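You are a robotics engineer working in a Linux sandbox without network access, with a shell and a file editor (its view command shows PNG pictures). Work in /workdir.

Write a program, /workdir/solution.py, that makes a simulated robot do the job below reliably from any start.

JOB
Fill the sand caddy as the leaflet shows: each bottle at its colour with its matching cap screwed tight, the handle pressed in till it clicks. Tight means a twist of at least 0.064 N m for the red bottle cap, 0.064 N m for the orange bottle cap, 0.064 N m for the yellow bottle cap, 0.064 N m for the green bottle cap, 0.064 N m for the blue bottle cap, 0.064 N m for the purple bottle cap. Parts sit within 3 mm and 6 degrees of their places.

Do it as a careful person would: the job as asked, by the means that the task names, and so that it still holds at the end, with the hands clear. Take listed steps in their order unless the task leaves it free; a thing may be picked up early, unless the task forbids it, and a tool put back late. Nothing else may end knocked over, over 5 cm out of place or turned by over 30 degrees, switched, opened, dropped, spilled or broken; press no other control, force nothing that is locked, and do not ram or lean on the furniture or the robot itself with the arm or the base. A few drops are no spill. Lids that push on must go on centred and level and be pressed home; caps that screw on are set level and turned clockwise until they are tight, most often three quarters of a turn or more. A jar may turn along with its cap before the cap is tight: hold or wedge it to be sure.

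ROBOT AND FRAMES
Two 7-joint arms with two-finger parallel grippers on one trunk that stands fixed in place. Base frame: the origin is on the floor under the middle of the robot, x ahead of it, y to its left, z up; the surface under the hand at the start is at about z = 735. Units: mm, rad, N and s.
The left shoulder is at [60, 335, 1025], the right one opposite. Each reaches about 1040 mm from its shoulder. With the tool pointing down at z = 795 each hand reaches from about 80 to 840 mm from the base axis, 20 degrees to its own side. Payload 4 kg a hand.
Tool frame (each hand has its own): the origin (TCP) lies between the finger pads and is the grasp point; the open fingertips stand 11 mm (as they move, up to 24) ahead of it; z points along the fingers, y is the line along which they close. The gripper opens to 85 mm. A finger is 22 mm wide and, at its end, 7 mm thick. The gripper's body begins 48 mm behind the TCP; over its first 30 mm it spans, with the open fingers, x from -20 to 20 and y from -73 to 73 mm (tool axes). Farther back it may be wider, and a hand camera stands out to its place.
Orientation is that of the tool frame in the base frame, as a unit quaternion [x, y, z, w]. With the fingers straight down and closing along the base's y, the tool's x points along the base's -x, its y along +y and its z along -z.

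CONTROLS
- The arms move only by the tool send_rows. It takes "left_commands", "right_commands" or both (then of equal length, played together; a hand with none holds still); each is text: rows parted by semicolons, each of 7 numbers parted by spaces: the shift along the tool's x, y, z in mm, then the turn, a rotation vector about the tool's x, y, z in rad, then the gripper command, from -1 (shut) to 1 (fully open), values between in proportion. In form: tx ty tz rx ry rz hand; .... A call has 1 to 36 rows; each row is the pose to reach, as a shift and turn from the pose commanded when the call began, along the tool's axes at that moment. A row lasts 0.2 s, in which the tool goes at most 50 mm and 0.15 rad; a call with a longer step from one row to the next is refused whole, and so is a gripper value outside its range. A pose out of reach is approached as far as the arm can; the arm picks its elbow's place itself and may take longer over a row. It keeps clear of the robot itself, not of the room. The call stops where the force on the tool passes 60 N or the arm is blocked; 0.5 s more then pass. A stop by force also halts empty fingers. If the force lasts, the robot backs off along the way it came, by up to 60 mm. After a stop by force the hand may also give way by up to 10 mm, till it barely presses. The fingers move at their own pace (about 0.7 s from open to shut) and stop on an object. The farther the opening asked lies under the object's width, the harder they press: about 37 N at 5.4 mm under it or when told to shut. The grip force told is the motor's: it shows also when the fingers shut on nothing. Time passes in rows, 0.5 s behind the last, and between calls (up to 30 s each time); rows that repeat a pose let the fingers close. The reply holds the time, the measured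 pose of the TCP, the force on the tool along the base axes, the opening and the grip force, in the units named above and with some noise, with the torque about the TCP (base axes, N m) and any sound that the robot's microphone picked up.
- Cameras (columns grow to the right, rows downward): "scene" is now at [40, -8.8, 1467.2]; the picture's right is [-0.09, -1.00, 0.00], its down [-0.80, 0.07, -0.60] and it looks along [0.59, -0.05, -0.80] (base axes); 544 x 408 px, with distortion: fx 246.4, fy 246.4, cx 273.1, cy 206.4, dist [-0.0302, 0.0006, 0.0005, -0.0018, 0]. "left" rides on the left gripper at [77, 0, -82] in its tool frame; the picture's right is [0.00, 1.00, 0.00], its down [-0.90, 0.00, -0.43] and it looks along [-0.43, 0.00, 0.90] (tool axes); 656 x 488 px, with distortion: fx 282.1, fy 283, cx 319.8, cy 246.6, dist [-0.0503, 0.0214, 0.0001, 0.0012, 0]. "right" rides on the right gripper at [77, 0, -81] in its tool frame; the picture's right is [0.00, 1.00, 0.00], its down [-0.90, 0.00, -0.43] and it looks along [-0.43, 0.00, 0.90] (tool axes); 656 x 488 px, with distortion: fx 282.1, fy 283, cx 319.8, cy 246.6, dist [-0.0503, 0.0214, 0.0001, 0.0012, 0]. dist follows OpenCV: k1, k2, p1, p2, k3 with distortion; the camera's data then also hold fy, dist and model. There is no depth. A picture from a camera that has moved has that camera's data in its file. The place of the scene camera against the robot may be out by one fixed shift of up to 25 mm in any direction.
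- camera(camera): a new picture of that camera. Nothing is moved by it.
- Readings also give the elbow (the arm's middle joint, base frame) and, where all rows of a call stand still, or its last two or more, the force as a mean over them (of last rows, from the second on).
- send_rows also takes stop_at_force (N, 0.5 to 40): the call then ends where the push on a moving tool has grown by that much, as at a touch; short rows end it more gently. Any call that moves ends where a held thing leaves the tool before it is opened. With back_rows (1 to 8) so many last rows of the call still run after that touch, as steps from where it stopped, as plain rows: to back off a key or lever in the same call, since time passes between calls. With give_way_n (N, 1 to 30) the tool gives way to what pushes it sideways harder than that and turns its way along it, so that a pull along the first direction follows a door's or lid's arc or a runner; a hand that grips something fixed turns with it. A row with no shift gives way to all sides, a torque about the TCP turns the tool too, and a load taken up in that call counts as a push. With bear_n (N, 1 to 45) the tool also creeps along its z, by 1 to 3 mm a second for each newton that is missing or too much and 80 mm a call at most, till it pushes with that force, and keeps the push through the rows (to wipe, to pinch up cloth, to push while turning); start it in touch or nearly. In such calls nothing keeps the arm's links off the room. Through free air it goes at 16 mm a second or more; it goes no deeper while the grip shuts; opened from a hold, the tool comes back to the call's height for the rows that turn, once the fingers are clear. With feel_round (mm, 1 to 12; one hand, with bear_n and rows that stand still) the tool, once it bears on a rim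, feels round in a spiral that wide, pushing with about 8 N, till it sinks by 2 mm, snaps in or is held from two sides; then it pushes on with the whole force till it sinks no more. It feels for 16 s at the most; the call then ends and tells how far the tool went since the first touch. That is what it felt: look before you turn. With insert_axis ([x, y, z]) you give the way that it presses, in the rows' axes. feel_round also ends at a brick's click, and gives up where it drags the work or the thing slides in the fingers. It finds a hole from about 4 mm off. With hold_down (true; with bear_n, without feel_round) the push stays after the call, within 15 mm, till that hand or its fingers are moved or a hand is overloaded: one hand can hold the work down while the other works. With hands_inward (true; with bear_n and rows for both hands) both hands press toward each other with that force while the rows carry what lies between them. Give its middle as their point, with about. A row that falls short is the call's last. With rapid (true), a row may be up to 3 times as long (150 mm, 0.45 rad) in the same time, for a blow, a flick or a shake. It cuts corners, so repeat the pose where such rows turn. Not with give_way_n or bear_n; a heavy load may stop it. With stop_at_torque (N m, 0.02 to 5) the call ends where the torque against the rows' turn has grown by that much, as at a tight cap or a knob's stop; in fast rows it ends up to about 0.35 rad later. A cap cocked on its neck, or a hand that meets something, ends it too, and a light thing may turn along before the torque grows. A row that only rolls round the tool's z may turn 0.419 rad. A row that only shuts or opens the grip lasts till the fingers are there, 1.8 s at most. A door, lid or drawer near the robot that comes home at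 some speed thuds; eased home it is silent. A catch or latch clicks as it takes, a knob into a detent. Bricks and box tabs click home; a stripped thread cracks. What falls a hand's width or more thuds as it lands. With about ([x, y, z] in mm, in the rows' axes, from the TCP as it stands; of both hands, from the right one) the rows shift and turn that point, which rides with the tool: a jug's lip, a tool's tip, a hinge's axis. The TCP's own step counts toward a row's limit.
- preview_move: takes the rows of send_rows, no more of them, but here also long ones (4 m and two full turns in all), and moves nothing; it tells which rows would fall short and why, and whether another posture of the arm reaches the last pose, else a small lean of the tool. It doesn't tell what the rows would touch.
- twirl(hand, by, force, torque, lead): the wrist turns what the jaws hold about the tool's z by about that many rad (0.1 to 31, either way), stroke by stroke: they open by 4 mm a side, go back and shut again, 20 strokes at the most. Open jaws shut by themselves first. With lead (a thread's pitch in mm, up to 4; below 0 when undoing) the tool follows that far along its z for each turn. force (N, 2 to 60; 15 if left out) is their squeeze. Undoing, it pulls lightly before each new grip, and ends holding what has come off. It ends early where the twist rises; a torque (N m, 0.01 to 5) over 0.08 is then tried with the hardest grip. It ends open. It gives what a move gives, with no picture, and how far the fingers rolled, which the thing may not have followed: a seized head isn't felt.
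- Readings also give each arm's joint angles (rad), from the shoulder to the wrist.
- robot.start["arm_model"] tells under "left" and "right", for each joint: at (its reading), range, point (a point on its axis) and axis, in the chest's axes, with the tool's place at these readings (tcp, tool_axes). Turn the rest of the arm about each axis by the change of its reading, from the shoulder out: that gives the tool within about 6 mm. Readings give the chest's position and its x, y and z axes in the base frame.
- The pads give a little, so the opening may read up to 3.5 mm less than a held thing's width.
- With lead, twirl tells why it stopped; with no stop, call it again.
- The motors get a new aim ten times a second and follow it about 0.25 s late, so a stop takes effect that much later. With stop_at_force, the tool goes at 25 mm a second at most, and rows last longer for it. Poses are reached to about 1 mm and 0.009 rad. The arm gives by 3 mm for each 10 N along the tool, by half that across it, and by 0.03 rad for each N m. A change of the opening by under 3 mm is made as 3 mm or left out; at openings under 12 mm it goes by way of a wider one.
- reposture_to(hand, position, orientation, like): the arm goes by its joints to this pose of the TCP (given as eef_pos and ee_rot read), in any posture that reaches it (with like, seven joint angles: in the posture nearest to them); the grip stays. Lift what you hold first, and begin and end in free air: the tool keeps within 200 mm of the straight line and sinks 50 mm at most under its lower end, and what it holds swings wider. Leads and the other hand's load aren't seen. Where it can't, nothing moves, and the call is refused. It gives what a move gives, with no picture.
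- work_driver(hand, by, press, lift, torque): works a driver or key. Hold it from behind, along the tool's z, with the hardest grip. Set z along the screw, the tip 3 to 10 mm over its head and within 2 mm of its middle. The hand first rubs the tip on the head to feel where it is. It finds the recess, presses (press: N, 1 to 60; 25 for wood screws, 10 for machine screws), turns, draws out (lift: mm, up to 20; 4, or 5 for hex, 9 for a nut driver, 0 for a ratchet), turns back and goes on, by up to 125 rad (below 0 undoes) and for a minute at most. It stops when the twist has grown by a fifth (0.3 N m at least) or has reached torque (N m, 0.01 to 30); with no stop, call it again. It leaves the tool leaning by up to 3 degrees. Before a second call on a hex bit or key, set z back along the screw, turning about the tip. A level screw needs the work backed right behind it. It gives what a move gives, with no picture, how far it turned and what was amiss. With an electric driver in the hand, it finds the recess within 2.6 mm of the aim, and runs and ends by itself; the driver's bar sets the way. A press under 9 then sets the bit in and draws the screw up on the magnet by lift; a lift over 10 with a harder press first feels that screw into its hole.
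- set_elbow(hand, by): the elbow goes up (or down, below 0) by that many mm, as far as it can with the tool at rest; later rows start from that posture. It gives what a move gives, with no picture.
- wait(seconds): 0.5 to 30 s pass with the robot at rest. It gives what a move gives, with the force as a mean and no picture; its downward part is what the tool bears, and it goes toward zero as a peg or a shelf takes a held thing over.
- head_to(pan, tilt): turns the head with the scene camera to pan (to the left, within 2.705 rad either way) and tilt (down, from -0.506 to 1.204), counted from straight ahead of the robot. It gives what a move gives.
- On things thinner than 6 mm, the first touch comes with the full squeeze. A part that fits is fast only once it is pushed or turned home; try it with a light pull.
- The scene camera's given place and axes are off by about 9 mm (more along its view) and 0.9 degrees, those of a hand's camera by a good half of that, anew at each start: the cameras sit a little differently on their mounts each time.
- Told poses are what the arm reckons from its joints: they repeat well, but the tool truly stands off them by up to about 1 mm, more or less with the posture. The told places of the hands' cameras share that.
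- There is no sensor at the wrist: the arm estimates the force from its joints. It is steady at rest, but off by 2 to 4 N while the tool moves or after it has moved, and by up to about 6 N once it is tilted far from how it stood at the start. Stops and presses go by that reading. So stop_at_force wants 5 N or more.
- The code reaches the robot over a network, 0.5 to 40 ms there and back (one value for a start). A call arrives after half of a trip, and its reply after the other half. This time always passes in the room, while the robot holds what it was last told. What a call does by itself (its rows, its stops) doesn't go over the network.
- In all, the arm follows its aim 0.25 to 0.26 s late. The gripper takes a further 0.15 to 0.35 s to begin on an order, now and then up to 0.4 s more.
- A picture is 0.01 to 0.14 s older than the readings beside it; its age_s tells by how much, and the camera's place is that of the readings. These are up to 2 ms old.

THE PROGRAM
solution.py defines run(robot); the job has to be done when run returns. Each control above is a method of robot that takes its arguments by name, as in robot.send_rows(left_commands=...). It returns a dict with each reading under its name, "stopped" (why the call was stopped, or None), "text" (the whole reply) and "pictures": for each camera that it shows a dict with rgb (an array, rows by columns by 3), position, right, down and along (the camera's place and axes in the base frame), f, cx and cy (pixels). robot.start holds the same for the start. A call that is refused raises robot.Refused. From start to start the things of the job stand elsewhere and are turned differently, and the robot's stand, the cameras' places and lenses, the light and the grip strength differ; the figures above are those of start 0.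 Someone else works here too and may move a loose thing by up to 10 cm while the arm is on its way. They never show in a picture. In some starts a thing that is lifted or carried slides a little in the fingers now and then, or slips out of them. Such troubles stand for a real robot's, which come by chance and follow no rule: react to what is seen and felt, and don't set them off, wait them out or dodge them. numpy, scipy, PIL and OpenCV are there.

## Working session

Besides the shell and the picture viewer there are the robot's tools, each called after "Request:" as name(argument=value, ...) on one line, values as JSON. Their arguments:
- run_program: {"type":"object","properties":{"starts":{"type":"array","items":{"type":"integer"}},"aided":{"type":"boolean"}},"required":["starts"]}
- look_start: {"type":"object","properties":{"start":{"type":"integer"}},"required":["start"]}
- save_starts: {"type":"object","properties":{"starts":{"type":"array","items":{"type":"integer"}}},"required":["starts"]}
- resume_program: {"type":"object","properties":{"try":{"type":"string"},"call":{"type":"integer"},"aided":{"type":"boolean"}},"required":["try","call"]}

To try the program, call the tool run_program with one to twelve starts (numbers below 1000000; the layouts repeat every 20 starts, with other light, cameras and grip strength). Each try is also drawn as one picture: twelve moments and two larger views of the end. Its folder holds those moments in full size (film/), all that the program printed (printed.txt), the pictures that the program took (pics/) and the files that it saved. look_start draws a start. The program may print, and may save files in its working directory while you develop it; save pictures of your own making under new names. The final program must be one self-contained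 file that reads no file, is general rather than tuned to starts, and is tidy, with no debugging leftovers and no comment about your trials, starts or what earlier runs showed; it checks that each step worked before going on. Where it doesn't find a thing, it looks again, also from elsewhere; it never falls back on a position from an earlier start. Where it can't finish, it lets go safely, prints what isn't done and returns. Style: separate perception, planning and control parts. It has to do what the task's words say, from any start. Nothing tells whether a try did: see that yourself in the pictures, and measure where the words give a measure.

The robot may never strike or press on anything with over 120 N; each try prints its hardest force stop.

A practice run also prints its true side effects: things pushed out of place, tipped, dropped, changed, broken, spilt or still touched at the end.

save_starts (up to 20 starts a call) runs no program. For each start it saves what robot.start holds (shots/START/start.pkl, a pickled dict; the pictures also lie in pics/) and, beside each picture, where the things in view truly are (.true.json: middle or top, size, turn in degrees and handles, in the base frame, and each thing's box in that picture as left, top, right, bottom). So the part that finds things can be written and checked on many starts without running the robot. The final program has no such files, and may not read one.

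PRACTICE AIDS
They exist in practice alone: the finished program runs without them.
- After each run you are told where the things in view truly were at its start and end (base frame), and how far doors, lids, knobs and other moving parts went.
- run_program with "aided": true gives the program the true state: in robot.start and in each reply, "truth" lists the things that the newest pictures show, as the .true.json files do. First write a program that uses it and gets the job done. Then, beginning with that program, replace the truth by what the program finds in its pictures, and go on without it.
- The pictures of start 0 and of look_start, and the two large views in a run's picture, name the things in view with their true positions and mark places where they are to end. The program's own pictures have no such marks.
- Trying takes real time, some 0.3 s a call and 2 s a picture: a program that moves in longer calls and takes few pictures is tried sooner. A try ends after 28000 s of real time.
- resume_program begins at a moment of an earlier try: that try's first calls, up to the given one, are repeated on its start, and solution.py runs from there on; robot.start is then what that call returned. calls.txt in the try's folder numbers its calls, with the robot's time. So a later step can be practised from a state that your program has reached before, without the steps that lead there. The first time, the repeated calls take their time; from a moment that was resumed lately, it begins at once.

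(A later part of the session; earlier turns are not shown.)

```bash
cd /workdir; python3 - <<'E'
import pickle,numpy as np
from scipy.spatial.transform import Rotation as Rot
np.set_printoptions(precision=2,suppress=True,linewidth=200)
for s in (0,2):
    L=pickle.load(open(f'runs/005_start{s}/log.pkl','rb'))
    prev={}
    for t,r in L:
        if t=='move':
            for h in('left','right'):
                p=np.array(r[h+'_eef_pos']); R=Rot.from_quat(r[h+'_ee_rot']).as_matrix()
                q=np.array(r[h+'_joint angles'])
                if h not in prev or abs(q-prev[h]).max()>0.02: print(s,r['time_s'],h,p.round(),round(np.arctan2(-R[1,0],-R[0,0]),2),q,np.round(r[h+'_elbow']),r.get(h+" joints allow a turn about the tool's z of"))
                prev[h]=q
E
```

```text
0 2.5 left [ 524.  145. 1017.] 0.0 [ 0.09  0.53 -0.49  1.31  0.24  1.36  2.57] [ 269.  317. 1390.] None
0 2.5 right [ 330. -430. 1050.] -0.0 [ 0.74 -0.12  1.01  1.91  0.1   1.3  -2.9 ] [  34. -365. 1443.] [0.175, -6.283]
0 5.9 left [ 330.  431. 1050.] 0.0 [-1.72  0.4  -1.78  1.86  0.39  1.38  2.99] [  23.  484. 1415.] [0.873, -6.283]
0 8.5 left [ 520.   99. 1077.] 0.0 [-0.01  0.7  -1.08  1.07  0.6   1.68  2.26] [ 326.  342. 1351.] [1.047, -5.934]
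0 10.2 left [521.  -5. 900.] -0.01 [ 0.2   0.94 -0.96  1.22  0.74  1.34  2.04] [ 391.  271. 1278.] [1.222, -6.109]
0 12.9 left [522.  -5. 900.] 1.25 [ 0.29  0.84 -0.69  1.23  0.52  1.24  0.91] [ 360.  247. 1308.] [2.443, -4.887]
0 15.5 left [522.  -5. 899.] 2.5 [ 0.43  0.78 -0.38  1.24  0.28  1.18 -0.17] [ 328.  213. 1327.] [3.665, -3.665]
0 18.0 left [521.  -5. 900.] -2.53 [ 0.58  0.74 -0.09  1.25  0.06  1.15 -1.28] [ 299.  179. 1336.] [4.887, -2.443]
0 20.2 left [541. 280. 931.] -2.53 [ 0.07  0.52 -0.06  1.56  0.04  1.07 -0.74] [ 267.  322. 1391.] [4.712, -3.316]
0 22.8 left [540. 160. 930.] 2.5 [ 0.1   0.61 -0.39  1.45  0.25  1.14  0.1 ] [ 299.  311. 1371.] [3.491, -4.189]
0 24.9 left [580. 220. 930.] 1.57 [-0.13  0.7  -0.61  1.36  0.41  1.21  1.06] [ 326.  371. 1349.] [2.443, -5.061]
0 26.9 left [600. 180. 935.] 0.78 [-0.11  0.81 -0.79  1.22  0.56  1.33  1.71] [ 361.  371. 1317.] [1.571, -5.76]
0 28.8 left [620. 141. 939.] -0.0 [-0.04  0.92 -0.92  1.06  0.7   1.46  2.41] [ 392.  352. 1283.] [0.698, -6.109]
0 30.3 left [620. 300. 940.] 0.0 [-0.39  0.87 -0.98  1.21  0.7   1.39  2.62] [ 352.  458. 1300.] [0.524, -6.283]
0 31.7 left [519. 219. 930.] 0.0 [-0.35  0.72 -1.01  1.57  0.64  1.22  2.35] [ 313.  431. 1345.] [1.047, -6.283]
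0 33.9 left [ 331.  431. 1050.] -0.01 [-1.61  0.56 -1.86  1.85  0.53  1.48  2.79] [  39.  547. 1385.] [0.873, -6.283]
0 37.3 right [ 520. -102. 1080.] -0.0 [ 1.06  0.75  1.4   1.13 -0.76  1.78 -3.06] [ 212.  -81. 1328.] [0.0, -6.283]
0 39.8 right [522.  -4. 900.] -0.0 [ 1.2   1.1   1.45  1.3  -1.09  1.58 -3.06] [ 208.   18. 1210.] [0.0, -6.283]
0 43.1 right [522.  -5. 899.] 1.25 [ 1.16  1.    1.25  1.3  -0.93  1.47 -1.88] [ 211.   -7. 1248.] [1.222, -6.109]
0 45.7 right [522.  -4. 900.] 2.51 [ 1.1   0.9   1.03  1.3  -0.76  1.35 -0.73] [ 218.  -37. 1282.] [2.443, -4.887]
0 48.2 right [522.  -6. 901.] -2.53 [ 0.99  0.81  0.76  1.29 -0.55  1.25  0.38] [ 233.  -77. 1313.] [3.84, -3.665]
0 50.1 right [ 539. -210.  929.] -2.54 [ 0.73  0.63  0.8   1.55 -0.48  1.17  0.77] [ 252. -169. 1363.] [4.363, -3.491]
0 52.7 right [ 539. -330.  930.] 2.5 [ 0.64  0.71  1.11  1.59 -0.66  1.26 -0.05] [ 289. -172. 1340.] [3.316, -4.538]
0 54.9 right [ 580. -270.  930.] 1.57 [ 0.75  0.89  1.3   1.44 -0.86  1.44 -1.03] [ 310. -112. 1283.] [2.269, -5.411]
0 56.9 right [ 601. -310.  934.] 0.78 [ 0.65  0.99  1.41  1.35 -0.96  1.57 -1.71] [ 349. -124. 1252.] [1.396, -6.109]
0 58.8 right [ 620. -350.  940.] 0.01 [ 0.55  1.06  1.51  1.26 -1.07  1.67 -2.42] [ 382. -146. 1224.] [0.698, -6.283]
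0 60.3 right [ 620. -189.  940.] -0.01 [ 0.79  1.09  1.52  1.18 -1.11  1.71 -2.75] [ 332.  -69. 1213.] [0.349, -6.283]
0 61.7 right [ 520. -270.  931.] -0.0 [ 0.9   1.    1.62  1.66 -1.    1.57 -2.38] [ 290.  -57. 1248.] [0.873, -6.283]
0 64.4 right [ 332. -430. 1052.] 0.0 [ 0.96  0.6   2.06  1.9  -0.52  1.55 -1.95] [ 210. -141. 1370.] [1.571, -5.585]
2 2.4 left [528. 129. 988.] -0.0 [ 0.05  0.6  -0.62  1.33  0.34  1.32  2.47] [ 294.  324. 1374.] None
2 2.4 right [ 330. -431. 1050.] -0.0 [-1.72  0.39 -1.77  1.86  0.39  1.38  3.  ] [  23. -482. 1416.] [6.283, -0.873]
2 5.6 left [ 330.  430. 1050.] 0.0 [-1.74  0.36 -1.76  1.86  0.36  1.36  3.04] [  23.  470. 1420.] [0.873, -6.283]
2 8.2 left [ 520.   99. 1078.] 0.0 [-0.01  0.7  -1.09  1.06  0.61  1.69  2.26] [ 328.  342. 1349.] [1.047, -5.934]
2 10.1 left [585. -29. 901.] 0.0 [ 0.29  1.06 -0.94  0.89  0.78  1.48  2.17] [ 412.  233. 1234.] [0.873, -5.76]
2 12.6 left [585. -28. 901.] 1.25 [ 0.35  1.   -0.72  0.89  0.6   1.42  1.  ] [ 394.  217. 1254.] [2.269, -4.538]
2 15.1 left [585. -28. 900.] 2.5 [ 0.42  0.94 -0.46  0.91  0.38  1.35 -0.14] [ 372.  196. 1274.] [3.491, -3.316]
2 17.7 left [585. -28. 900.] -2.53 [ 0.52  0.92 -0.21  0.9   0.17  1.34 -1.3 ] [ 353.  171. 1281.] [4.712, -1.92]
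2 20.6 left [541. 280. 930.] -2.53 [-0.07  0.54 -0.26  1.55  0.15  1.08 -0.84] [ 273.  350. 1387.] [4.712, -3.316]
2 23.9 left [540. 161. 929.] 2.5 [-0.    0.65 -0.58  1.45  0.37  1.16  0.01] [ 310.  337. 1363.] [3.491, -4.189]
2 26.0 left [580. 220. 930.] 1.57 [-0.21  0.75 -0.79  1.35  0.53  1.25  0.97] [ 336.  396. 1335.] [2.443, -5.061]
2 28.0 left [599. 179. 935.] 0.78 [-0.15  0.87 -0.95  1.22  0.69  1.38  1.63] [ 372.  387. 1301.] [1.571, -5.76]
2 29.7 left [620. 140. 940.] 0.0 [-0.09  0.98 -1.09  1.06  0.83  1.51  2.34] [ 404.  369. 1264.] [0.873, -6.109]
2 32.0 left [621. 300. 940.] 0.01 [-0.43  0.94 -1.13  1.2   0.82  1.46  2.55] [ 362.  478. 1278.] [0.524, -6.283]
2 33.3 left [519. 221. 930.] -0.0 [-0.41  0.81 -1.19  1.57  0.77  1.3   2.26] [ 331.  459. 1320.] [1.047, -6.283]
2 35.8 left [ 330.  430. 1050.] -0.0 [-1.57  0.61 -1.89  1.85  0.57  1.51  2.72] [  46.  564. 1374.] [0.873, -6.283]
2 38.5 right [ 520. -100. 1080.] -0.0 [-0.01  0.69 -1.08  1.07  0.6   1.68  2.27] [ 324. -343. 1352.] [5.934, -1.047]
2 40.4 right [585. -28. 900.] -0.0 [ 0.15  1.   -0.95  1.05  0.77  1.41  2.19] [ 409. -283. 1256.] [5.934, -1.047]
2 43.7 right [586. -30. 900.] 1.1 [ 0.12  1.45 -1.96  1.06  1.66  1.97  3.06] [ 476. -296. 1081.] [6.109, 0.0]
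2 48.7 right [ 603. -192.  920.] 0.79 [-0.28  1.27 -1.71  1.24  1.33  1.79  2.92] [ 441. -453. 1154.] [6.283, -0.175]
2 50.6 right [ 620. -350.  940.] 0.0 [-0.56  1.19 -1.62  1.2   1.22  1.75  2.46] [ 382. -547. 1188.] [6.283, -0.524]
2 52.0 right [ 621. -190.  939.] -0.0 [-0.24  1.18 -1.57  1.11  1.22  1.75  2.23] [ 433. -433. 1190.] [6.283, -0.873]
2 53.5 right [ 519. -269.  930.] 0.0 [-0.57  1.14 -1.68  1.6   1.14  1.66  2.06] [ 373. -546. 1206.] [6.283, -1.047]
2 56.1 right [ 381. -383. 1018.] 0.02 [-1.13  0.9  -1.95  1.86  0.84  1.67  2.25] [ 187. -630. 1292.] [6.283, -1.047]
```

View /workdir/runs/005_start2/film.png

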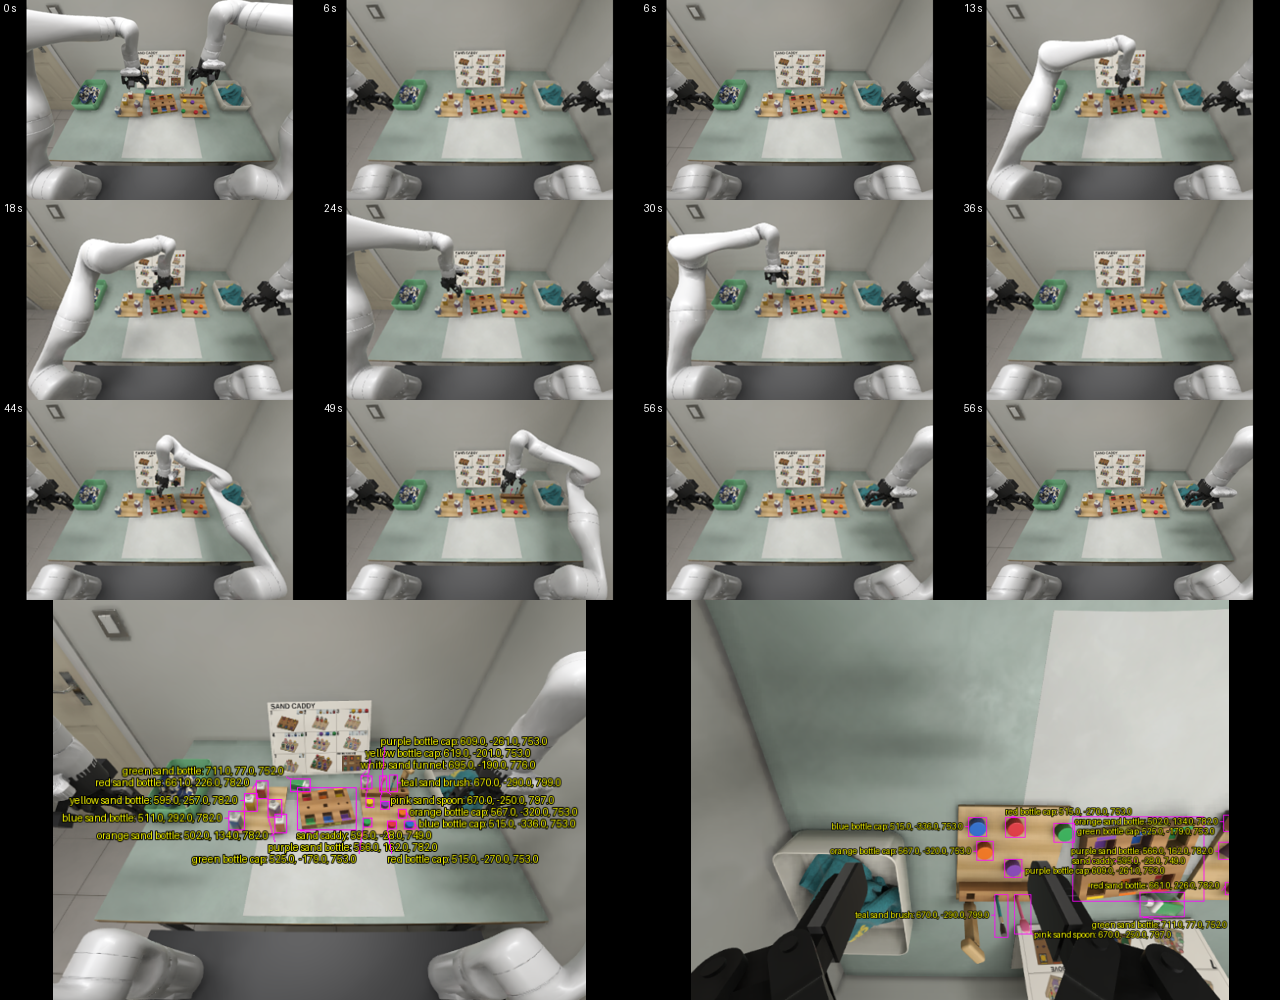

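```bash
cd /workdir; cat > dev0.py <<'E'
import pickle,cv2,numpy as np
from scipy.spatial.transform import Rotation as Rot
np.set_printoptions(precision=2,suppress=True,linewidth=200)
def load(run):
    L=pickle.load(open(f'runs/{run}/log.pkl','rb')); out=[]; last=None
    for t,r in L:
        if 'left_eef_pos' in r: last=r
        for c,p in r['pictures'].items():
            p=dict(p)
            if p['rgb'].ndim<3: p['rgb']=cv2.imdecode(p['rgb'],1)
            p['cam']=c; p['tag']=t; p['truth']=r.get('truth')
            if c!='scene':
                p['tp']=np.array(last[c+'_eef_pos']); p['tR']=Rot.from_quat(last[c+'_ee_rot']).as_matrix(); p['w']=last[c+'_width']
            out.append(p)
    return out
def proj(p,X):
    R=np.array([p['right'],p['down'],p['along']]); Y=(X-p['position'])@R.T
    x=Y[...,0]/Y[...,2]; y=Y[...,1]/Y[...,2]; k1,k2,p1,p2,k3=p['dist']; r2=x*x+y*y
    d=1+r2*(k1+r2*k2)
    return np.stack([p['f']*(x*d+2*p1*x*y+p2*(r2+2*x*x))+p['cx'],p['fy']*(y*d+p1*(r2+2*y*y)+2*p2*x*y)+p['cy']],-1)
E
python3 - <<'E'
from dev0 import *
V=load('005_start0')
for p in V:
    if p['cam']!='scene':
        R=np.array([p['right'],p['down'],p['along']]).T
        print(p['cam'],p['tag'],p['tR'].T@(p['position']-p['tp']),Rot.from_matrix(p['tR'].T@R).as_rotvec(degrees=True),p['age_s'],[t for t in p['truth'] if 'handle' in t['name']][:1] if p is V[-1] else '')
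V=load('004_start0')
p=V[3]
a=np.radians(-3); Rc=Rot.from_rotvec([0,0,a]).as_matrix()
s=6
gx,gy=np.meshgrid(np.arange(-115*s,115*s)/s,-np.arange(-95*s,95*s)/s)
X=np.stack([gx,gy,0*gx],-1)@Rc.T+[532,-5,763]
uv=proj(p,X).astype(np.float32)
im=cv2.remap(p['rgb'],uv[...,0],uv[...,1],cv2.INTER_CUBIC)[...,::-1].copy()
for k in range(-110,111,10):
    cv2.line(im,((k+115)*s,0),((k+115)*s,12),(0,0,255)); cv2.putText(im,str(k),((k+115)*s-10,25),0,0.4,(0,0,255))
for k in range(-90,91,10):
    cv2.line(im,(0,(95-k)*s),(12,(95-k)*s),(0,0,255)); cv2.putText(im,str(k),(14,(95-k)*s+4),0,0.4,(0,0,255))
cv2.imwrite('v/a.png',im)
E
```

```text
left cam high [ 77.93   0.84 -81.79] [-19.93 -20.14  88.47] 0.047 
left cam cal [ 77.93   0.73 -81.98] [-19.96 -20.2   88.41] 0.032 
left cam cal [ 76.52   1.33 -82.03] [-19.84 -20.01  88.48] 0.046 
left cam cal [ 75.84   0.18 -82.  ] [-19.91 -19.98  88.45] 0.027 
left cam cal [ 76.51  -1.32 -82.  ] [-19.91 -19.92  88.46] 0.019 
left cam survey [ 76.37  -1.3  -82.06] [-20.04 -19.9   88.44] 0.035 
left cam survey [ 75.73   0.17 -81.79] [-19.95 -20.02  88.42] 0.017 
left cam survey [ 76.31   0.89 -81.99] [-19.87 -20.02  88.41] 0.043 
left cam survey [ 77.97   0.6  -82.24] [-19.95 -20.1   88.44] 0.038 
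left cam survey [ 77.67   0.83 -82.11] [-19.93 -19.99  88.39] 0.018 
left cam survey [ 77.76   0.84 -82.14] [-19.95 -20.09  88.42] 0.038 
right cam high [ 77.5  -0.3 -80.1] [-20.01 -20.04  88.42] 0.041 
right cam cal [ 77.3  -0.2 -80.5] [-20.01 -20.05  88.42] 0.039 
right cam cal [ 77.29   0.1  -80.38] [-19.92 -19.92  88.44] 0.033 
right cam cal [ 77.21   0.22 -80.05] [-19.91 -19.96  88.45] 0.025 
right cam cal [ 76.5    0.11 -80.29] [-19.93 -19.89  88.47] 0.03 
right cam survey [ 76.32  -0.07 -80.11] [-20.01 -19.96  88.47] 0.041 
right cam survey [ 77.65   0.57 -80.2 ] [-19.94 -19.95  88.43] 0.032 
right cam survey [ 77.64  -0.18 -80.37] [-20.01 -20.01  88.39] 0.015 
right cam survey [ 77.21  -0.44 -80.1 ] [-20.05 -20.08  88.46] 0.02 
right cam survey [ 77.54  -0.06 -80.45] [-19.92 -20.02  88.42] 0.016 
right cam survey [ 77.44  -0.22 -80.46] [-19.86 -20.04  88.41] 0.027 []
```

View /workdir/v/a.png

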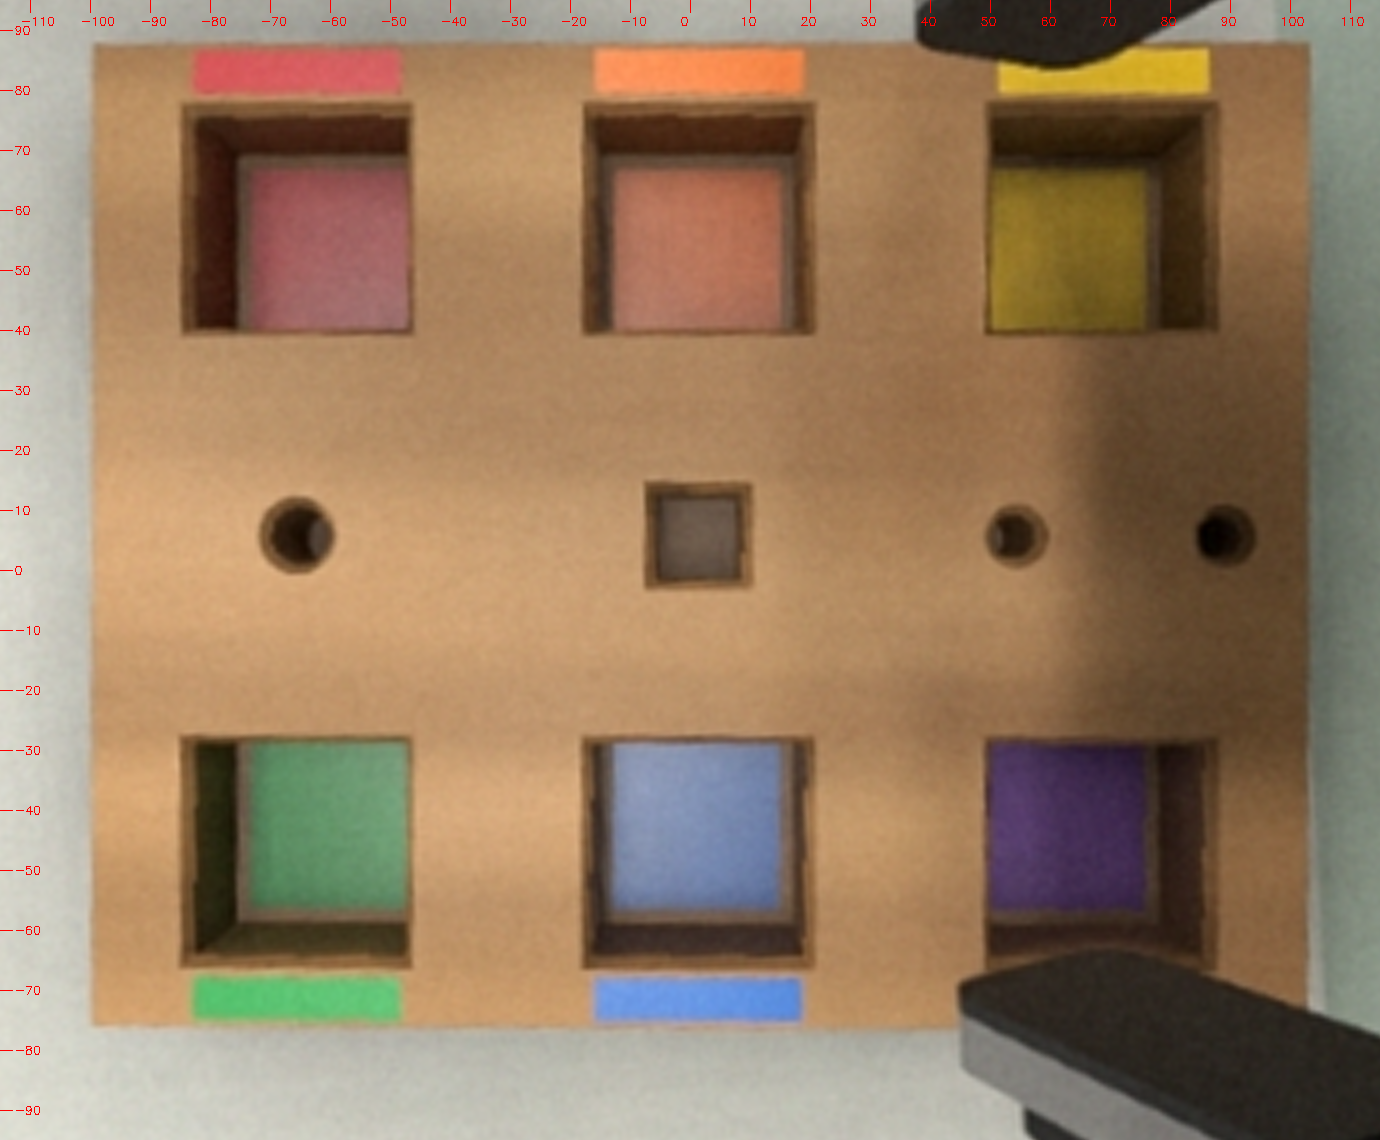

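```bash
mkdir -p /workdir/src; cd /workdir; cat > src/a_geom.py <<'E'
import itertools

import cv2
import numpy as np
from scipy.optimize import linear_sum_assignment
from scipy.spatial import ConvexHull
from scipy.spatial.transform import Rotation

# ======================================================================
# Geometry. Poses are 4x4 matrices; lengths are mm, angles rad.
# ======================================================================

X, Y, Z = np.eye(3)


def pose(position=(0, 0, 0), rotation=None):
    result = np.eye(4)
    result[:3, 3] = position
    if rotation is not None:
        result[:3, :3] = rotation
    return result


def rot(vector):
    return cv2.Rodrigues(np.asarray(vector, float))[0]


def rotvec(matrix):
    return Rotation.from_matrix(matrix[:3, :3]).as_rotvec()


def shift(x=0.0, y=0.0, z=0.0):
    return pose((x, y, z))


def turn(axis, angle):
    return pose(rotation=rot(np.asarray(axis, float) * angle))


def inverse(frame):
    return pose(-frame[:3, :3].T @ frame[:3, 3], frame[:3, :3].T)


def apply(frame, points):
    return np.asarray(points, float) @ frame[:3, :3].T + frame[:3, 3]


def unit(vectors):
    vectors = np.asarray(vectors, float)
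    return vectors / np.maximum(np.linalg.norm(vectors, axis=-1, keepdims=True), 1e-9)


def heading(frame):
    return float(np.arctan2(frame[1, 0], frame[0, 0]))


def wrap(angle, period=2 * np.pi):
    return (angle + period / 2) % period - period / 2


def angle_between(a, b):
    return float(np.arccos(np.clip(unit(a) @ unit(b), -1, 1)))


def swing(a, b):
    """The smallest rotation that takes direction a to direction b."""
    axis = np.cross(unit(a), unit(b))
    if np.linalg.norm(axis) < 1e-9:
        axis = np.cross(a, X if abs(unit(a)[0]) < 0.9 else Y)
    return rot(unit(axis) * angle_between(a, b))


def blend(a, b, share):
    return pose(a[:3, 3] + share * (b[:3, 3] - a[:3, 3]),
                a[:3, :3] @ rot(share * rotvec(inverse(a) @ b)))


def block(xs, ys, zs, bevel=0.0):
    """Corner points of a box between the given bounds, its edges rounded by bevel."""
    low, high = np.array([xs, ys, zs], float).T
    signs = np.array(list(itertools.product((-1, 1), repeat=3)))
    corners = (low + high) / 2 + signs * ((high - low) / 2 - bevel)
    if not bevel:
        return corners
    ways = unit([w for w in itertools.product((0, 1), repeat=3) if any(w)])
    return (corners[:, None] + bevel * signs[:, None] * ways).reshape(-1, 3)


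def ring(radius, z=0.0, x=0.0, y=0.0, count=24):
    angles = np.arange(count) * 2 * np.pi / count
    radius = radius * (1 + (np.pi / count) ** 2 / 3)
    return np.c_[x + radius * np.cos(angles), y + radius * np.sin(angles), np.full(count, z)]


def lathe(*profile, count=24):
    """Points of a solid of revolution about z, from (radius, height) pairs."""
    return np.vstack([ring(radius, z, count=count) for radius, z in profile])


def rectangle(x, y, half_x, half_y, z):
    return np.array([[x + a * half_x, y + b * half_y, z] for a, b in ((-1, -1), (1, -1), (1, 1), (-1, 1))])


def along_line(a, b, spacing):
    count = max(1, int(round(np.linalg.norm(b - a) / spacing)))
    return a + ((np.arange(count) + 0.5) / count)[:, None] * (b - a)


class Solid:
    """A convex piece of a thing: its bounding planes and points spread over its edges and faces."""

    def __init__(self, points, colour=None, spacing=3.0, crease=0.9):
        hull = ConvexHull(points)
        self.colour = colour
        self.corners = hull.points[hull.vertices]
        _, first = np.unique(hull.equations.round(4), axis=0, return_index=True)
        self.planes = hull.equations[first]
        self.centre = (self.corners.max(0) + self.corners.min(0)) / 2
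        self.radius = np.linalg.norm(self.corners - self.centre, axis=1).max()
        edges, faces = [], []
        for i, (triangle, neighbours) in enumerate(zip(hull.simplices, hull.neighbors)):
            normal = hull.equations[i, :3]
            for k, j in enumerate(neighbours):
                bend = angle_between(normal, hull.equations[j, :3])
                if j > i and bend > 1e-3:
                    a, b = hull.points[np.delete(triangle, k)]
                    spots = along_line(a, b, spacing)
                    rest = [*unit(b - a), *normal, *hull.equations[j, :3], bend > crease,
                            np.linalg.norm(b - a) / len(spots)]
                    edges += [[*spot, *rest] for spot in spots]
            a, b, c = hull.points[triangle]
            faces.append([*a, *b, *c, *normal, np.linalg.norm(np.cross(b - a, c - a)) / 2])
        self.edges = np.array(edges)
        faces = np.array(faces)
        area = np.cumsum(faces[:, 12])
        index = np.arange(max(12, int(area[-1] / (2.5 * spacing ** 2)))) + 0.5
        chosen = faces[np.searchsorted(area, index / len(index) * area[-1])]
        u, v = np.sqrt(index * 0.7548777 % 1)[:, None], (index * 0.5698403 % 1)[:, None]
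        self.skin = (1 - u) * chosen[:, 0:3] + u * (1 - v) * chosen[:, 3:6] + u * v * chosen[:, 6:9]
        self.skin_normals = chosen[:, 9:12]

    def distance(self, points):
        """Distance of points from the piece, below zero inside it; too small near its corners."""
        return (points @ self.planes[:, :3].T + self.planes[:, 3]).max(-1)

    def hides(self, eye, points, margin):
        """Which sight lines from eye to the points pass through the piece, grown by margin."""
        start = self.planes[:, :3] @ eye + self.planes[:, 3] - margin
        rate = (points - eye) @ self.planes[:, :3].T
        cut = -start / np.where(np.abs(rate) < 1e-9, 1e-9, rate)
        enter = np.where(rate < 0, cut, 0).max(1)
        leave = np.where(rate >= 0, cut, 1).min(1)
        return enter < leave


def mark(outline, normal=Z, spacing=3.0):
    """Edge points along a closed outline that is drawn on, or cut into, a face."""
    rows = []
    for a, b in zip(outline, np.roll(outline, -1, axis=0)):
        spots = along_line(a, b, spacing)
        rest = [*unit(b - a), *normal, *normal, True, np.linalg.norm(b - a) / len(spots)]
        rows += [[*spot, *rest] for spot in spots]
    return np.array(rows)


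class Shape:
    """A rigid thing's form: convex solids, and marks on them."""

    def __init__(self, solids, marks=()):
        self.solids = solids
        self.edges = np.vstack([solid.edges for solid in solids] + list(marks))
        self.corners = np.vstack([solid.corners for solid in solids])
        self.centre = (self.corners.max(0) + self.corners.min(0)) / 2
        self.radius = np.linalg.norm(self.corners - self.centre, axis=1).max()
        self.skin = np.vstack([solid.skin for solid in solids])
        self.skin_normals = np.vstack([solid.skin_normals for solid in solids])
        self.skin_colours = np.concatenate([[solid.colour or ""] * len(solid.skin) for solid in solids])

    def distance(self, points):
        return np.min([solid.distance(points) for solid in self.solids], axis=0)

    def hides(self, eye, points, margin):
        return np.any([solid.hides(eye, points, margin) for solid in self.solids], axis=0)

    def outline(self, eye):
        """Points, directions and lengths of the edges that show from eye, in the thing's frame."""
        sight = unit(eye - self.edges[:, 0:3])
        first = (sight * self.edges[:, 6:9]).sum(1)
        second = (sight * self.edges[:, 9:12]).sum(1)
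        shown = (first * second < 0) | ((self.edges[:, 12] > 0) & (np.minimum(first, second) > 0.12))
        edges = self.edges[shown]
        edges = edges[~self.hides(eye, edges[:, 0:3] + 0.3 * sight[shown], -0.05)]
        return edges[:, 0:3], edges[:, 3:6], edges[:, 13]
E
cat > dev1.py <<'E'
exec(open('/workdir/src/a_geom.py').read())
from dev0 import load
import pickle
np.set_printoptions(precision=2,suppress=True,linewidth=200)
from scipy.optimize import least_squares
CAM_AXES=np.array([[0,1,0],[-0.9023,0,-0.431],[-0.431,0,0.9023]]).T
class V:
    def __init__(s,p):
        s.p=p; s.rgb=p['rgb']; s.im=cv2.GaussianBlur(p['rgb'].astype(np.float32),(0,0),0.8)
        Rc=Rotation.from_matrix(np.array([p['right'],p['down'],p['along']]).T).as_matrix()
        s.tool=pose(p['tp'],Rc@Rotation.from_matrix(CAM_AXES).as_matrix().T)
        s.mount=pose((77,0,-81.5),Rotation.from_matrix(CAM_AXES).as_matrix())
    @property
    def cam(s): return s.tool@s.mount
    def px(s,Yc):
        p=s.p; x=Yc[...,0]/Yc[...,2]; y=Yc[...,1]/Yc[...,2]; k1,k2,p1,p2,k3=p['dist']; r2=x*x+y*y
        d=1+r2*(k1+r2*k2)
        return np.stack([p['f']*(x*d+2*p1*x*y+p2*(r2+2*x*x))+p['cx'],p['fy']*(y*d+p1*(r2+2*y*y)+2*p2*x*y)+p['cy']],-1)
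    def project(s,P,cam=None): return s.px(apply(inverse(s.cam if cam is None else cam),P))
def samp(im,uv):
    uv=uv.astype(np.float32); return cv2.remap(im,uv[...,0],uv[...,1],cv2.INTER_CUBIC,borderMode=cv2.BORDER_REPLICATE)
def match(v,P,D,reach,cam=None):
    uv=v.project(P,cam); t=unit(v.project(P+0.1*D,cam)-uv); n=np.c_[-t[:,1],t[:,0]]
    off=np.arange(-reach-1.5,reach+1.51,0.5)
    prof=sum(samp(v.im,uv[:,None]+off[None,:,None]*n[:,None]+k*t[:,None]) for k in(-1.2,0,1.2))/3
    g=np.linalg.norm(prof[:,2:]-prof[:,:-2],axis=2); o=off[1:-1]
    pk=(g[:,1:-1]>=g[:,2:])&(g[:,1:-1]>g[:,:-2])
    sc=pk*np.sqrt(g[:,1:-1])*np.exp(-0.5*(o[1:-1]/(0.6*reach))**2)
    i=sc.argmax(1)+1; r=np.arange(len(i)); a,b,c=g[r,i-1],g[r,i],g[r,i+1]
    d=o[i]+0.25*(a-c)/np.minimum(a-2*b+c,-1e-6)
    dark=(prof.max(2)<45).any(1)&(uv[:,1]>270)
    ok=(sc.max(1)>0)&(b>3)&(uv[:,0]>3)&(uv[:,0]<652)&(uv[:,1]>3)&(uv[:,1]<484)&~dark
    return uv+d[:,None]*n,n,ok
def d6(x): return pose(x[:3],rot(x[3:6]/100))
def caddy_marks(g):
    px,py,m,tx,t0,t1,fx,fr,hh,sx,bx,sr,L,W=g
    M=[rectangle(0,0,L,W,28)]
    for i in(-1,0,1):
        for j in(-1,1):
            M+=[rectangle(i*px,j*py,m,m,28),rectangle(i*px,j*(t0+t1)/2,tx,(t1-t0)/2,28.2)]
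    M+=[ring(fr,28,fx,count=12),rectangle(0,0,hh,hh,28),ring(sr,28,sx,count=12),ring(sr,28,bx,count=12)]
    P=[];D=[]
    for k,o in enumerate(M):
        for a,b in zip(o,np.roll(o,-1,0)):
            n=1 if len(o)>4 else (40 if k==0 else 8)
            P+=list(a+((np.arange(n)+1)/(n+1))[:,None]*(b-a)); D+=[unit(b-a)]*n
    return np.array(P),np.array(D)
G0=np.array([66,52,19,17.2,72.7,80,-66,6.2,8.7,52,86.5,5.2,100,81])
def pnp(v,T,P,D,reaches=(14,9,5,3,2,2)):
    cam=v.cam
    for re in reaches:
        W=apply(T,P); q,n,ok=match(v,W,D@T[:3,:3].T,re,cam)
        f=lambda x:((v.project(W[ok],cam@d6(x))-q[ok])*n[ok]).sum(1)
        r=least_squares(f,np.zeros(6),loss='cauchy',f_scale=re/5); cam=cam@d6(r.x)
    return cam,np.median(abs(r.fun)),ok.sum(),(q,n,ok)
E
python3 - <<'E'
exec(open('dev1.py').read())
T=pose((532,-5,735),rot(Z*np.radians(-3)))
vs=[V(p) for p in load('005_start0') if p['tag']=='cam cal']+[V(p) for p in load('004_start0')[3:6]]
P,D=caddy_marks(G0); res=[]
for v in vs:
    cam,e,n,m=pnp(v,T,P,D); res.append((cam,m))
    E=inverse(v.tool)@cam
    print(v.p['cam'],E[:3,3],np.degrees(rotvec(E@inverse(v.mount))),round(e,2),n)
def f(x):
    g=np.r_[66,x[:13]]; P,_=caddy_marks(g); W=apply(T,P); out=[]
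    for k,(v,(cam,(q,n,ok))) in enumerate(zip(vs,res)):
        out.append(((v.project(W[ok],cam@d6(x[13+6*k:19+6*k]))-q[ok])*n[ok]).sum(1))
    return np.concatenate(out)
r=least_squares(f,np.r_[G0[1:],np.zeros(6*len(vs))],loss='cauchy',f_scale=0.3)
print(r.x[:13],np.median(abs(r.fun)))
E
```

```text
left [ 77.88  -4.91 -78.43] [0.06 0.14 0.  ] 0.24 604
left [ 78.49  -3.52 -78.77] [-0.    0.11  0.07] 0.24 608
left [ 77.44  -2.77 -78.3 ] [ 0.12 -0.02 -0.01] 0.26 611
left [ 76.81  -4.15 -78.1 ] [ 0.13 -0.02 -0.04] 0.22 607
right [ 71.2    2.79 -85.06] [ 0.34 -0.22 -0.35] 0.32 611
right [ 71.8    2.41 -84.76] [ 0.22 -0.37 -0.36] 0.29 610
right [ 71.86   2.69 -84.68] [ 0.27 -0.34 -0.38] 0.32 610
right [ 72.03   2.19 -84.58] [ 0.16 -0.47 -0.41] 0.31 609
left [ 76.99  -4.47 -78.71] [ 0.13  0.32 -0.05] 0.24 543
left [ 77.93  -4.69 -78.4 ] [ 0.09  0.17 -0.01] 0.27 547
left [ 78.17  -3.62 -78.44] [-0.04  0.12  0.01] 0.23 577
[ 52.06  19.07  17.06  71.23  79.57 -66.15   6.09   8.6   52.15  86.16   4.82  99.92  80.75] 0.19506402012215748
```

```bash
cd /workdir; cat > src/kin.py <<'E'


class Kinematics:
    """One arm's joints, from the model that the robot gives at the start."""

    def __init__(self, start, side):
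        model = start["arm_model"][side]
        chest = pose(start["chest position"], np.array(start["chest axes"]).T)
        self.zero = np.array(model["at"])
        self.limits = np.array(model["range"]).T
        self.points = apply(chest, model["point"])
        self.axes = unit(np.array(model["axis"]) @ chest[:3, :3].T)
        self.tool = chest @ pose(model["tcp"], Rotation.from_matrix(np.array(model["tool_axes"]).T).as_matrix())
        self.shoulder = self.points[1]
        self.reach = sum(np.linalg.norm(self.points[a] - self.points[a + 2]) for a in (1, 3))
        self.hand_length = np.linalg.norm(self.tool[:3, 3] - self.points[5])

    def forward(self, joints):
        """The tool's pose, and each joint's place and axis."""
        frame, points, axes = np.eye(4), [], []
        for point, axis, angle in zip(self.points, self.axes, joints - self.zero):
            points.append(frame[:3, :3] @ point + frame[:3, 3])
            axes.append(frame[:3, :3] @ axis)
            rotation = rot(axis * angle)
            frame = frame @ pose(point - rotation @ point, rotation)
        return frame @ self.tool, np.array(points), np.array(axes)

    def wrist(self, tool):
        return tool[:3, 3] - self.hand_length * tool[:3, 2]

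    def slack(self, tool):
        """How much farther the arm could stretch at this pose."""
        return self.reach - np.linalg.norm(self.wrist(tool) - self.shoulder)

    def solve(self, tool):
        """Joint angles with the elbow up for a pose, or None where it is out of comfortable reach."""
        if self.slack(tool) < 6:
            return None
        way = self.wrist(tool) - self.shoulder
        joints = np.array([0.0, 0.7, 0.0, 1.2, 0.0, 1.2, 0.0])
        seen = self.forward(joints)[1][5] - self.shoulder
        joints[0] = self.axes[0, 2] * wrap(np.arctan2(way[1], way[0]) - np.arctan2(seen[1], seen[0]))
        reached, _, axes = self.forward(joints)
        joints[6] = rotvec(tool @ inverse(reached)) @ axes[6]
        free = [0, 1, 3, 4, 5, 6]
        for _ in range(40):
            reached, points, axes = self.forward(joints)
            error = np.r_[(tool[:3, 3] - reached[:3, 3]) / 300, cv2.Rodrigues(tool[:3, :3] @ reached[:3, :3].T)[0][:, 0]]
            if np.abs(error).max() < 1e-3:
                joints = wrap(joints)
                margin = np.array([0.1, 0.1, 0.1, 0.1, 0.3, 0.1, 0.3])
                inside = (joints > self.limits[0] + margin) & (joints < self.limits[1] - margin)
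                return joints if inside.all() else None
            jacobian = np.c_[np.cross(axes, reached[:3, 3] - points) / 300, axes][free].T
            step = np.linalg.solve(jacobian.T @ jacobian + 1e-4 * np.eye(6), jacobian.T @ error)
            joints[free] += step * min(1.0, 0.5 / np.abs(step).max())
        return None
E
cat > lib1.py <<'E'
import pickle
DOWN=np.diag([-1.,1,-1])
def down(p,yaw=0,pitch=0): return pose(p,rot(Z*yaw)@rot(-Y*pitch)@DOWN)
def look_pose(target,dist,yaw=0,pitch=0):
    R=down(target,yaw,pitch)[:3,:3]
    al=R@unit(np.array([-0.431-0.25,0,0.9023])) if False else R@np.array([-0.431,0,0.9023])
    return pose(np.array(target,float)-al*dist-R@np.array([77,0,-82.]),R)
np.set_printoptions(precision=2,suppress=True,linewidth=200)
class B:
    def __init__(s,robot):
        s.r=robot; s.last=robot.start; s.g={'left':1,'right':1}; s.log=[]; s.k={h:Kinematics(robot.start,h) for h in s.g}
        s.T={t['name']:t for t in robot.start.get('truth',[])}
    def pose(s,h): return pose(s.last[h+'_eef_pos'],Rotation.from_quat(s.last[h+'_ee_rot']).as_matrix())
    def rec(s,r,tag=''):
        if 'left_eef_pos' in r: s.last=r
        for t in r.get('truth') or []: s.T[t['name']]=t
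        s.log.append((tag,r)); return r
    def show(s,h,tag,T=None):
        r=s.last; P=s.pose(h)
        extra=[l for l in r['text'].split('\n') if not l.startswith(('left','right','chest','head','time'))]
        print(tag,h,'t',r['time_s'],P[:3,3],'' if T is None else (P[:3,3]-T[:3,3],rotvec(P@inverse(T))*1000),'F',r[h+'_ft_force'],'Tz',r[h+'_ft_torque'][2],'w',r[h+'_width'],r[h+'_finger_force'],extra)
    def call(s,name,tag='',**kw): return s.rec(getattr(s.r,name)(**kw),tag or name)
    def rows(s,h,rows,**kw):
        return s.rec(s.r.send_rows(**{h+'_commands':';'.join(' '.join('%.4f'%v for v in [*r,s.g[h]]) for r in rows)},**kw),'move')
    def move(s,h,T,g=None,step=40,rstep=0.13,hold=0,**kw):
        if g is not None: s.g[h]=g
        D=inverse(s.pose(h))@T; d=D[:3,3]; w=rotvec(D)
        n=int(max(1,np.ceil(np.linalg.norm(d)/step),np.ceil(np.linalg.norm(w)/rstep)))
        return s.rows(h,[np.r_[d,w]*min(k,n)/n for k in range(1,n+1+hold)],**kw)
    def grip(s,h,w):
        s.g[h]=max(-1,w/42.5-1); return s.rows(h,[np.zeros(6)])
    def go(s,h,T):
        q=s.k[h].solve(T)
        if q is None: print('no ik',h,T[:3,3]); return None
        try: return s.call('reposture_to',hand=h,position=T[:3,3].tolist(),orientation=Rotation.from_matrix(T[:3,:3]).as_quat().tolist(),like=q.tolist())
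        except s.r.Refused as e: print('refused',e)
    def cam(s,c,tag=''):
        return s.rec(s.r.camera(camera=c),'cam '+tag)
    def save(s):
        for t,r in s.log:
            for p in r['pictures'].values():
                if p['rgb'].ndim==3: p['rgb']=cv2.imencode('.png',p['rgb'])[1]
        pickle.dump(s.log,open('log.pkl','wb'))
E
cat > e1.py <<'E'
def run(robot):
    b=B(robot)
    c=np.array(b.T['sand caddy']['centre'])
    park={'left':down([300,450,1000],2.5),'right':down([300,-450,1000],3.8)}
    for h in park:
        b.go(h,park[h]); b.show(h,'park',park[h]); print(b.last[h+'_joint angles'],b.k[h].solve(park[h]))
    print(b.last['text'])
    h='right'
    for yaw in (1.5,2.8,4.1,5.4):
        T=down([c[0]-10,c[1],900],yaw)
        b.go(h,T); b.show(h,'go',T)
        b.cam(h,'cal')
    b.call('wait',seconds=0.5); b.show(h,'wait',T)
    b.call('wait',seconds=1); b.show(h,'wait',T)
    for k in range(3): b.move(h,T); b.show(h,'fix',T)
    for d in ([0.5,0,0],[0,0.5,0],[0,0,-20],[0,0,-0.5],[0,-2,0]):
        T=shift(*d)@T; b.move(h,T); b.show(h,'step',T)
    for tgt,dist in (([660,-225,800],170),([640,-320,760],170),([580,173,785],170)):
        if tgt[1]>0:
            b.go(h,park[h]); h='left'
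            for yaw in (0.8,2.1,3.4,4.7):
                b.go(h,down([c[0]-10,c[1],900],yaw)); b.cam(h,'cal')
        for yaw,pt in ((0.8,0.3),(1.57,0.1),(3.14,0.0),(4.2,0.2),(5.5,0.3),(5.8,0.6)):
            T=look_pose(tgt,dist,yaw,pt); T[2,3]=max(T[2,3],875)
            b.go(h,shift(z=50)@T)
            if b.go(h,T): b.cam(h,'geo')
    for w in (85,60,40,20,0):
        b.go(h,down([400,0,900],3.14)); b.grip(h,w); b.show(h,'grip'); b.cam(h,'grip')
    b.save()
E
cat src/a_geom.py src/kin.py lib1.py e1.py > solution.py
```

```text
(no output)
```

Request:
run_program(starts=[0], aided=true)

```text
start 0: the program ran to its end; ended at 193 s after 98 calls; force stops 0; side effects: none; picture: runs/006_start0/film.png
truly, at the start (base frame, mm): sand caddy middle [532.0, -5.0, 749.0], turned -3.0 degrees; red sand bottle middle [650.0, 264.0, 782.0], turned 33.0 degrees; orange sand bottle middle [517.0, 173.0, 782.0], turned -90.0 degrees; yellow sand bottle middle [572.0, 273.0, 782.0], turned -28.0 degrees; green sand bottle middle [696.0, 188.0, 782.0], turned -5.0 degrees; blue sand bottle middle [504.0, 284.0, 782.0], turned 14.0 degrees; purple sand bottle middle [595.0, 173.0, 782.0], turned -90.0 degrees; white sand funnel middle [641.0, -202.0, 776.0], turned 167.0 degrees; pink sand spoon middle [670.0, -250.0, 797.0], turned -90.0 degrees; teal sand brush middle [670.0, -290.0, 799.0], turned -90.0 degrees; red bottle cap middle [516.0, -247.0, 753.0], turned -86.0 degrees; orange bottle cap middle [581.0, -336.0, 753.0], turned -90.0 degrees; yellow bottle cap middle [536.0, -183.0, 753.0], turned -48.0 degrees; green bottle cap middle [483.0, -192.0, 753.0], turned 83.0 degrees; blue bottle cap middle [515.0, -336.0, 753.0], turned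 -90.0 degrees; purple bottle cap middle [581.0, -289.0, 753.0], turned 119.0 degrees
truly, at the end (base frame, mm): sand caddy middle [532.0, -5.0, 749.0], turned -3.0 degrees; red sand bottle middle [650.0, 264.0, 782.0], turned 33.0 degrees; orange sand bottle middle [517.0, 173.0, 782.0], turned -90.0 degrees; yellow sand bottle middle [572.0, 273.0, 782.0], turned -28.0 degrees; green sand bottle middle [696.0, 188.0, 782.0], turned -5.0 degrees; blue sand bottle middle [504.0, 284.0, 782.0], turned 14.0 degrees; purple sand bottle middle [595.0, 173.0, 782.0], turned -90.0 degrees; white sand funnel middle [641.0, -202.0, 776.0], turned 167.0 degrees; pink sand spoon middle [670.0, -250.0, 797.0], turned -90.0 degrees; teal sand brush middle [670.0, -290.0, 799.0], turned -90.0 degrees; red bottle cap middle [516.0, -247.0, 753.0], turned -86.0 degrees; orange bottle cap middle [581.0, -336.0, 753.0], turned -90.0 degrees; yellow bottle cap middle [536.0, -183.0, 753.0], turned -48.0 degrees; green bottle cap middle [483.0, -192.0, 753.0], turned 83.0 degrees; blue bottle cap middle [515.0, -336.0, 753.0], turned -90.0 degrees; purple bottle cap middle [581.0, -289.0, 753.0], turned 119.0 degrees
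4, -0.005, 1.126, 1.129]
right_elbow: [44.0, -327.9, 1444.9]
chest position: [-0.1, -0.1, 1024.9]
chest axes: [[1.0, 0.0, 0.0], [0.0, 1.0, 0.0], [0.0, 0.0, 1.0]]
head pan, tilt: [-0.091, 0.93]
go right t 27.1 [522.   -5.3 900.3] (array([ 0. , -0.3,  0.3]), array([-4.19,  1.56,  2.93])) F [-0.3, -0.8, 0.7] Tz 0.04 w 85.3 0.1 []
go right t 31.6 [522.   -5.4 899.8] (array([ 0. , -0.4, -0.2]), array([-3.94,  0.68, -6.13])) F [-0.2, 0.2, 0.4] Tz -0.1 w 85.3 0.0 []
go right t 36.1 [522.1  -5.5 899.9] (array([ 0.1, -0.5, -0.1]), array([ 0.92, -1.77, -2.49])) F [0.2, 1.0, -0.4] Tz -0.1 w 85.3 0.1 []
go right t 40.6 [521.7  -5.1 899.9] (array([-0.3, -0.1, -0.1]), array([-0.85, -1.81, -1.18])) F [-0.2, 0.4, 0.2] Tz -0.06 w 85.3 0.0 []
wait right t 41.6 [521.7  -5.1 899.8] (array([-0.3, -0.1, -0.2]), array([-0.85, -1.81, -1.18])) F [-0.3, 0.5, 0.2] Tz -0.06 w 85.3 0.1 []
wait right t 43.1 [521.7  -5.1 899.8] (array([-0.3, -0.1, -0.2]), array([-0.85, -1.81, -1.18])) F [-0.3, 0.4, 0.3] Tz -0.06 w 85.3 0.1 []
fix right t 43.9 [521.7  -5.1 899.8] (array([-0.3, -0.1, -0.2]), array([-0.85, -1.81, -1.18])) F [-0.4, 0.4, 0.2] Tz -0.06 w 85.3 0.1 []
fix right t 44.6 [523.2  -5.3 900.9] (array([ 1.2, -0.3,  0.9]), array([0.76, 6.28, 7.76])) F [-0.7, 0.1, 0.6] Tz -0.08 w 85.3 0.0 []
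fix right t 45.3 [521.2  -4.  899.1] (array([-0.8,  1. , -0.9]), array([-0.85, -1.81, -1.18])) F [-0.3, 0.6, -0.5] Tz -0.03 w 85.3 0.1 []
step right t 46.0 [522.7  -5.7 900.4] (array([ 0.2, -0.7,  0.4]), array([-0.85, -1.81, -1.18])) F [-0.5, 0.5, 0.4] Tz -0.06 w 85.3 0.0 []
step right t 46.8 [522.9  -4.1 899.7] (array([ 0.4,  0.4, -0.3]), array([-0.85, -1.81, -1.18])) F [-0.9, 1.3, 0.7] Tz 0.02 w 85.3 0.1 []
step right t 47.5 [522.2  -5.  880.4] (array([-0.3, -0.5,  0.4]), array([ 2.56,  5.43, -3.85])) F [-0.6, 1.2, 0.3] Tz 0.07 w 85.3 0.2 []
step right t 48.2 [521.9  -3.8 879.2] (array([-0.6,  0.7, -0.3]), array([ 1.91, -5.33,  5.1 ])) F [-0.4, 0.1, 0.2] Tz 0.04 w 85.3 0.1 []
step right t 48.9 [522.9  -6.6 879.5] (array([ 0.4, -0.1,  0. ]), array([ 2.56,  5.43, -3.85])) F [0.0, 0.7, 0.3] Tz 0.08 w 85.3 0.0 []
grip left t 184.7 [400.4  -0.4 899.4]  F [0.2, 0.5, 0.9] Tz 0.04 w 85.3 0.0 []
grip left t 186.8 [400.4  -0.4 899.4]  F [0.2, 0.4, 1.1] Tz 0.04 w 60.3 0.1 []
grip left t 188.7 [400.4  -0.4 899.4]  F [0.2, 0.5, 1.0] Tz 0.05 w 40.3 0.1 []
grip left t 190.8 [400.4  -0.4 899.4]  F [0.1, 0.4, 1.0] Tz 0.05 w 20.3 0.1 []
grip left t 192.8 [400.4  -0.4 899.4]  F [0.0, 0.5, 1.0] Tz 0.04 w 0.0 27.1 []
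```

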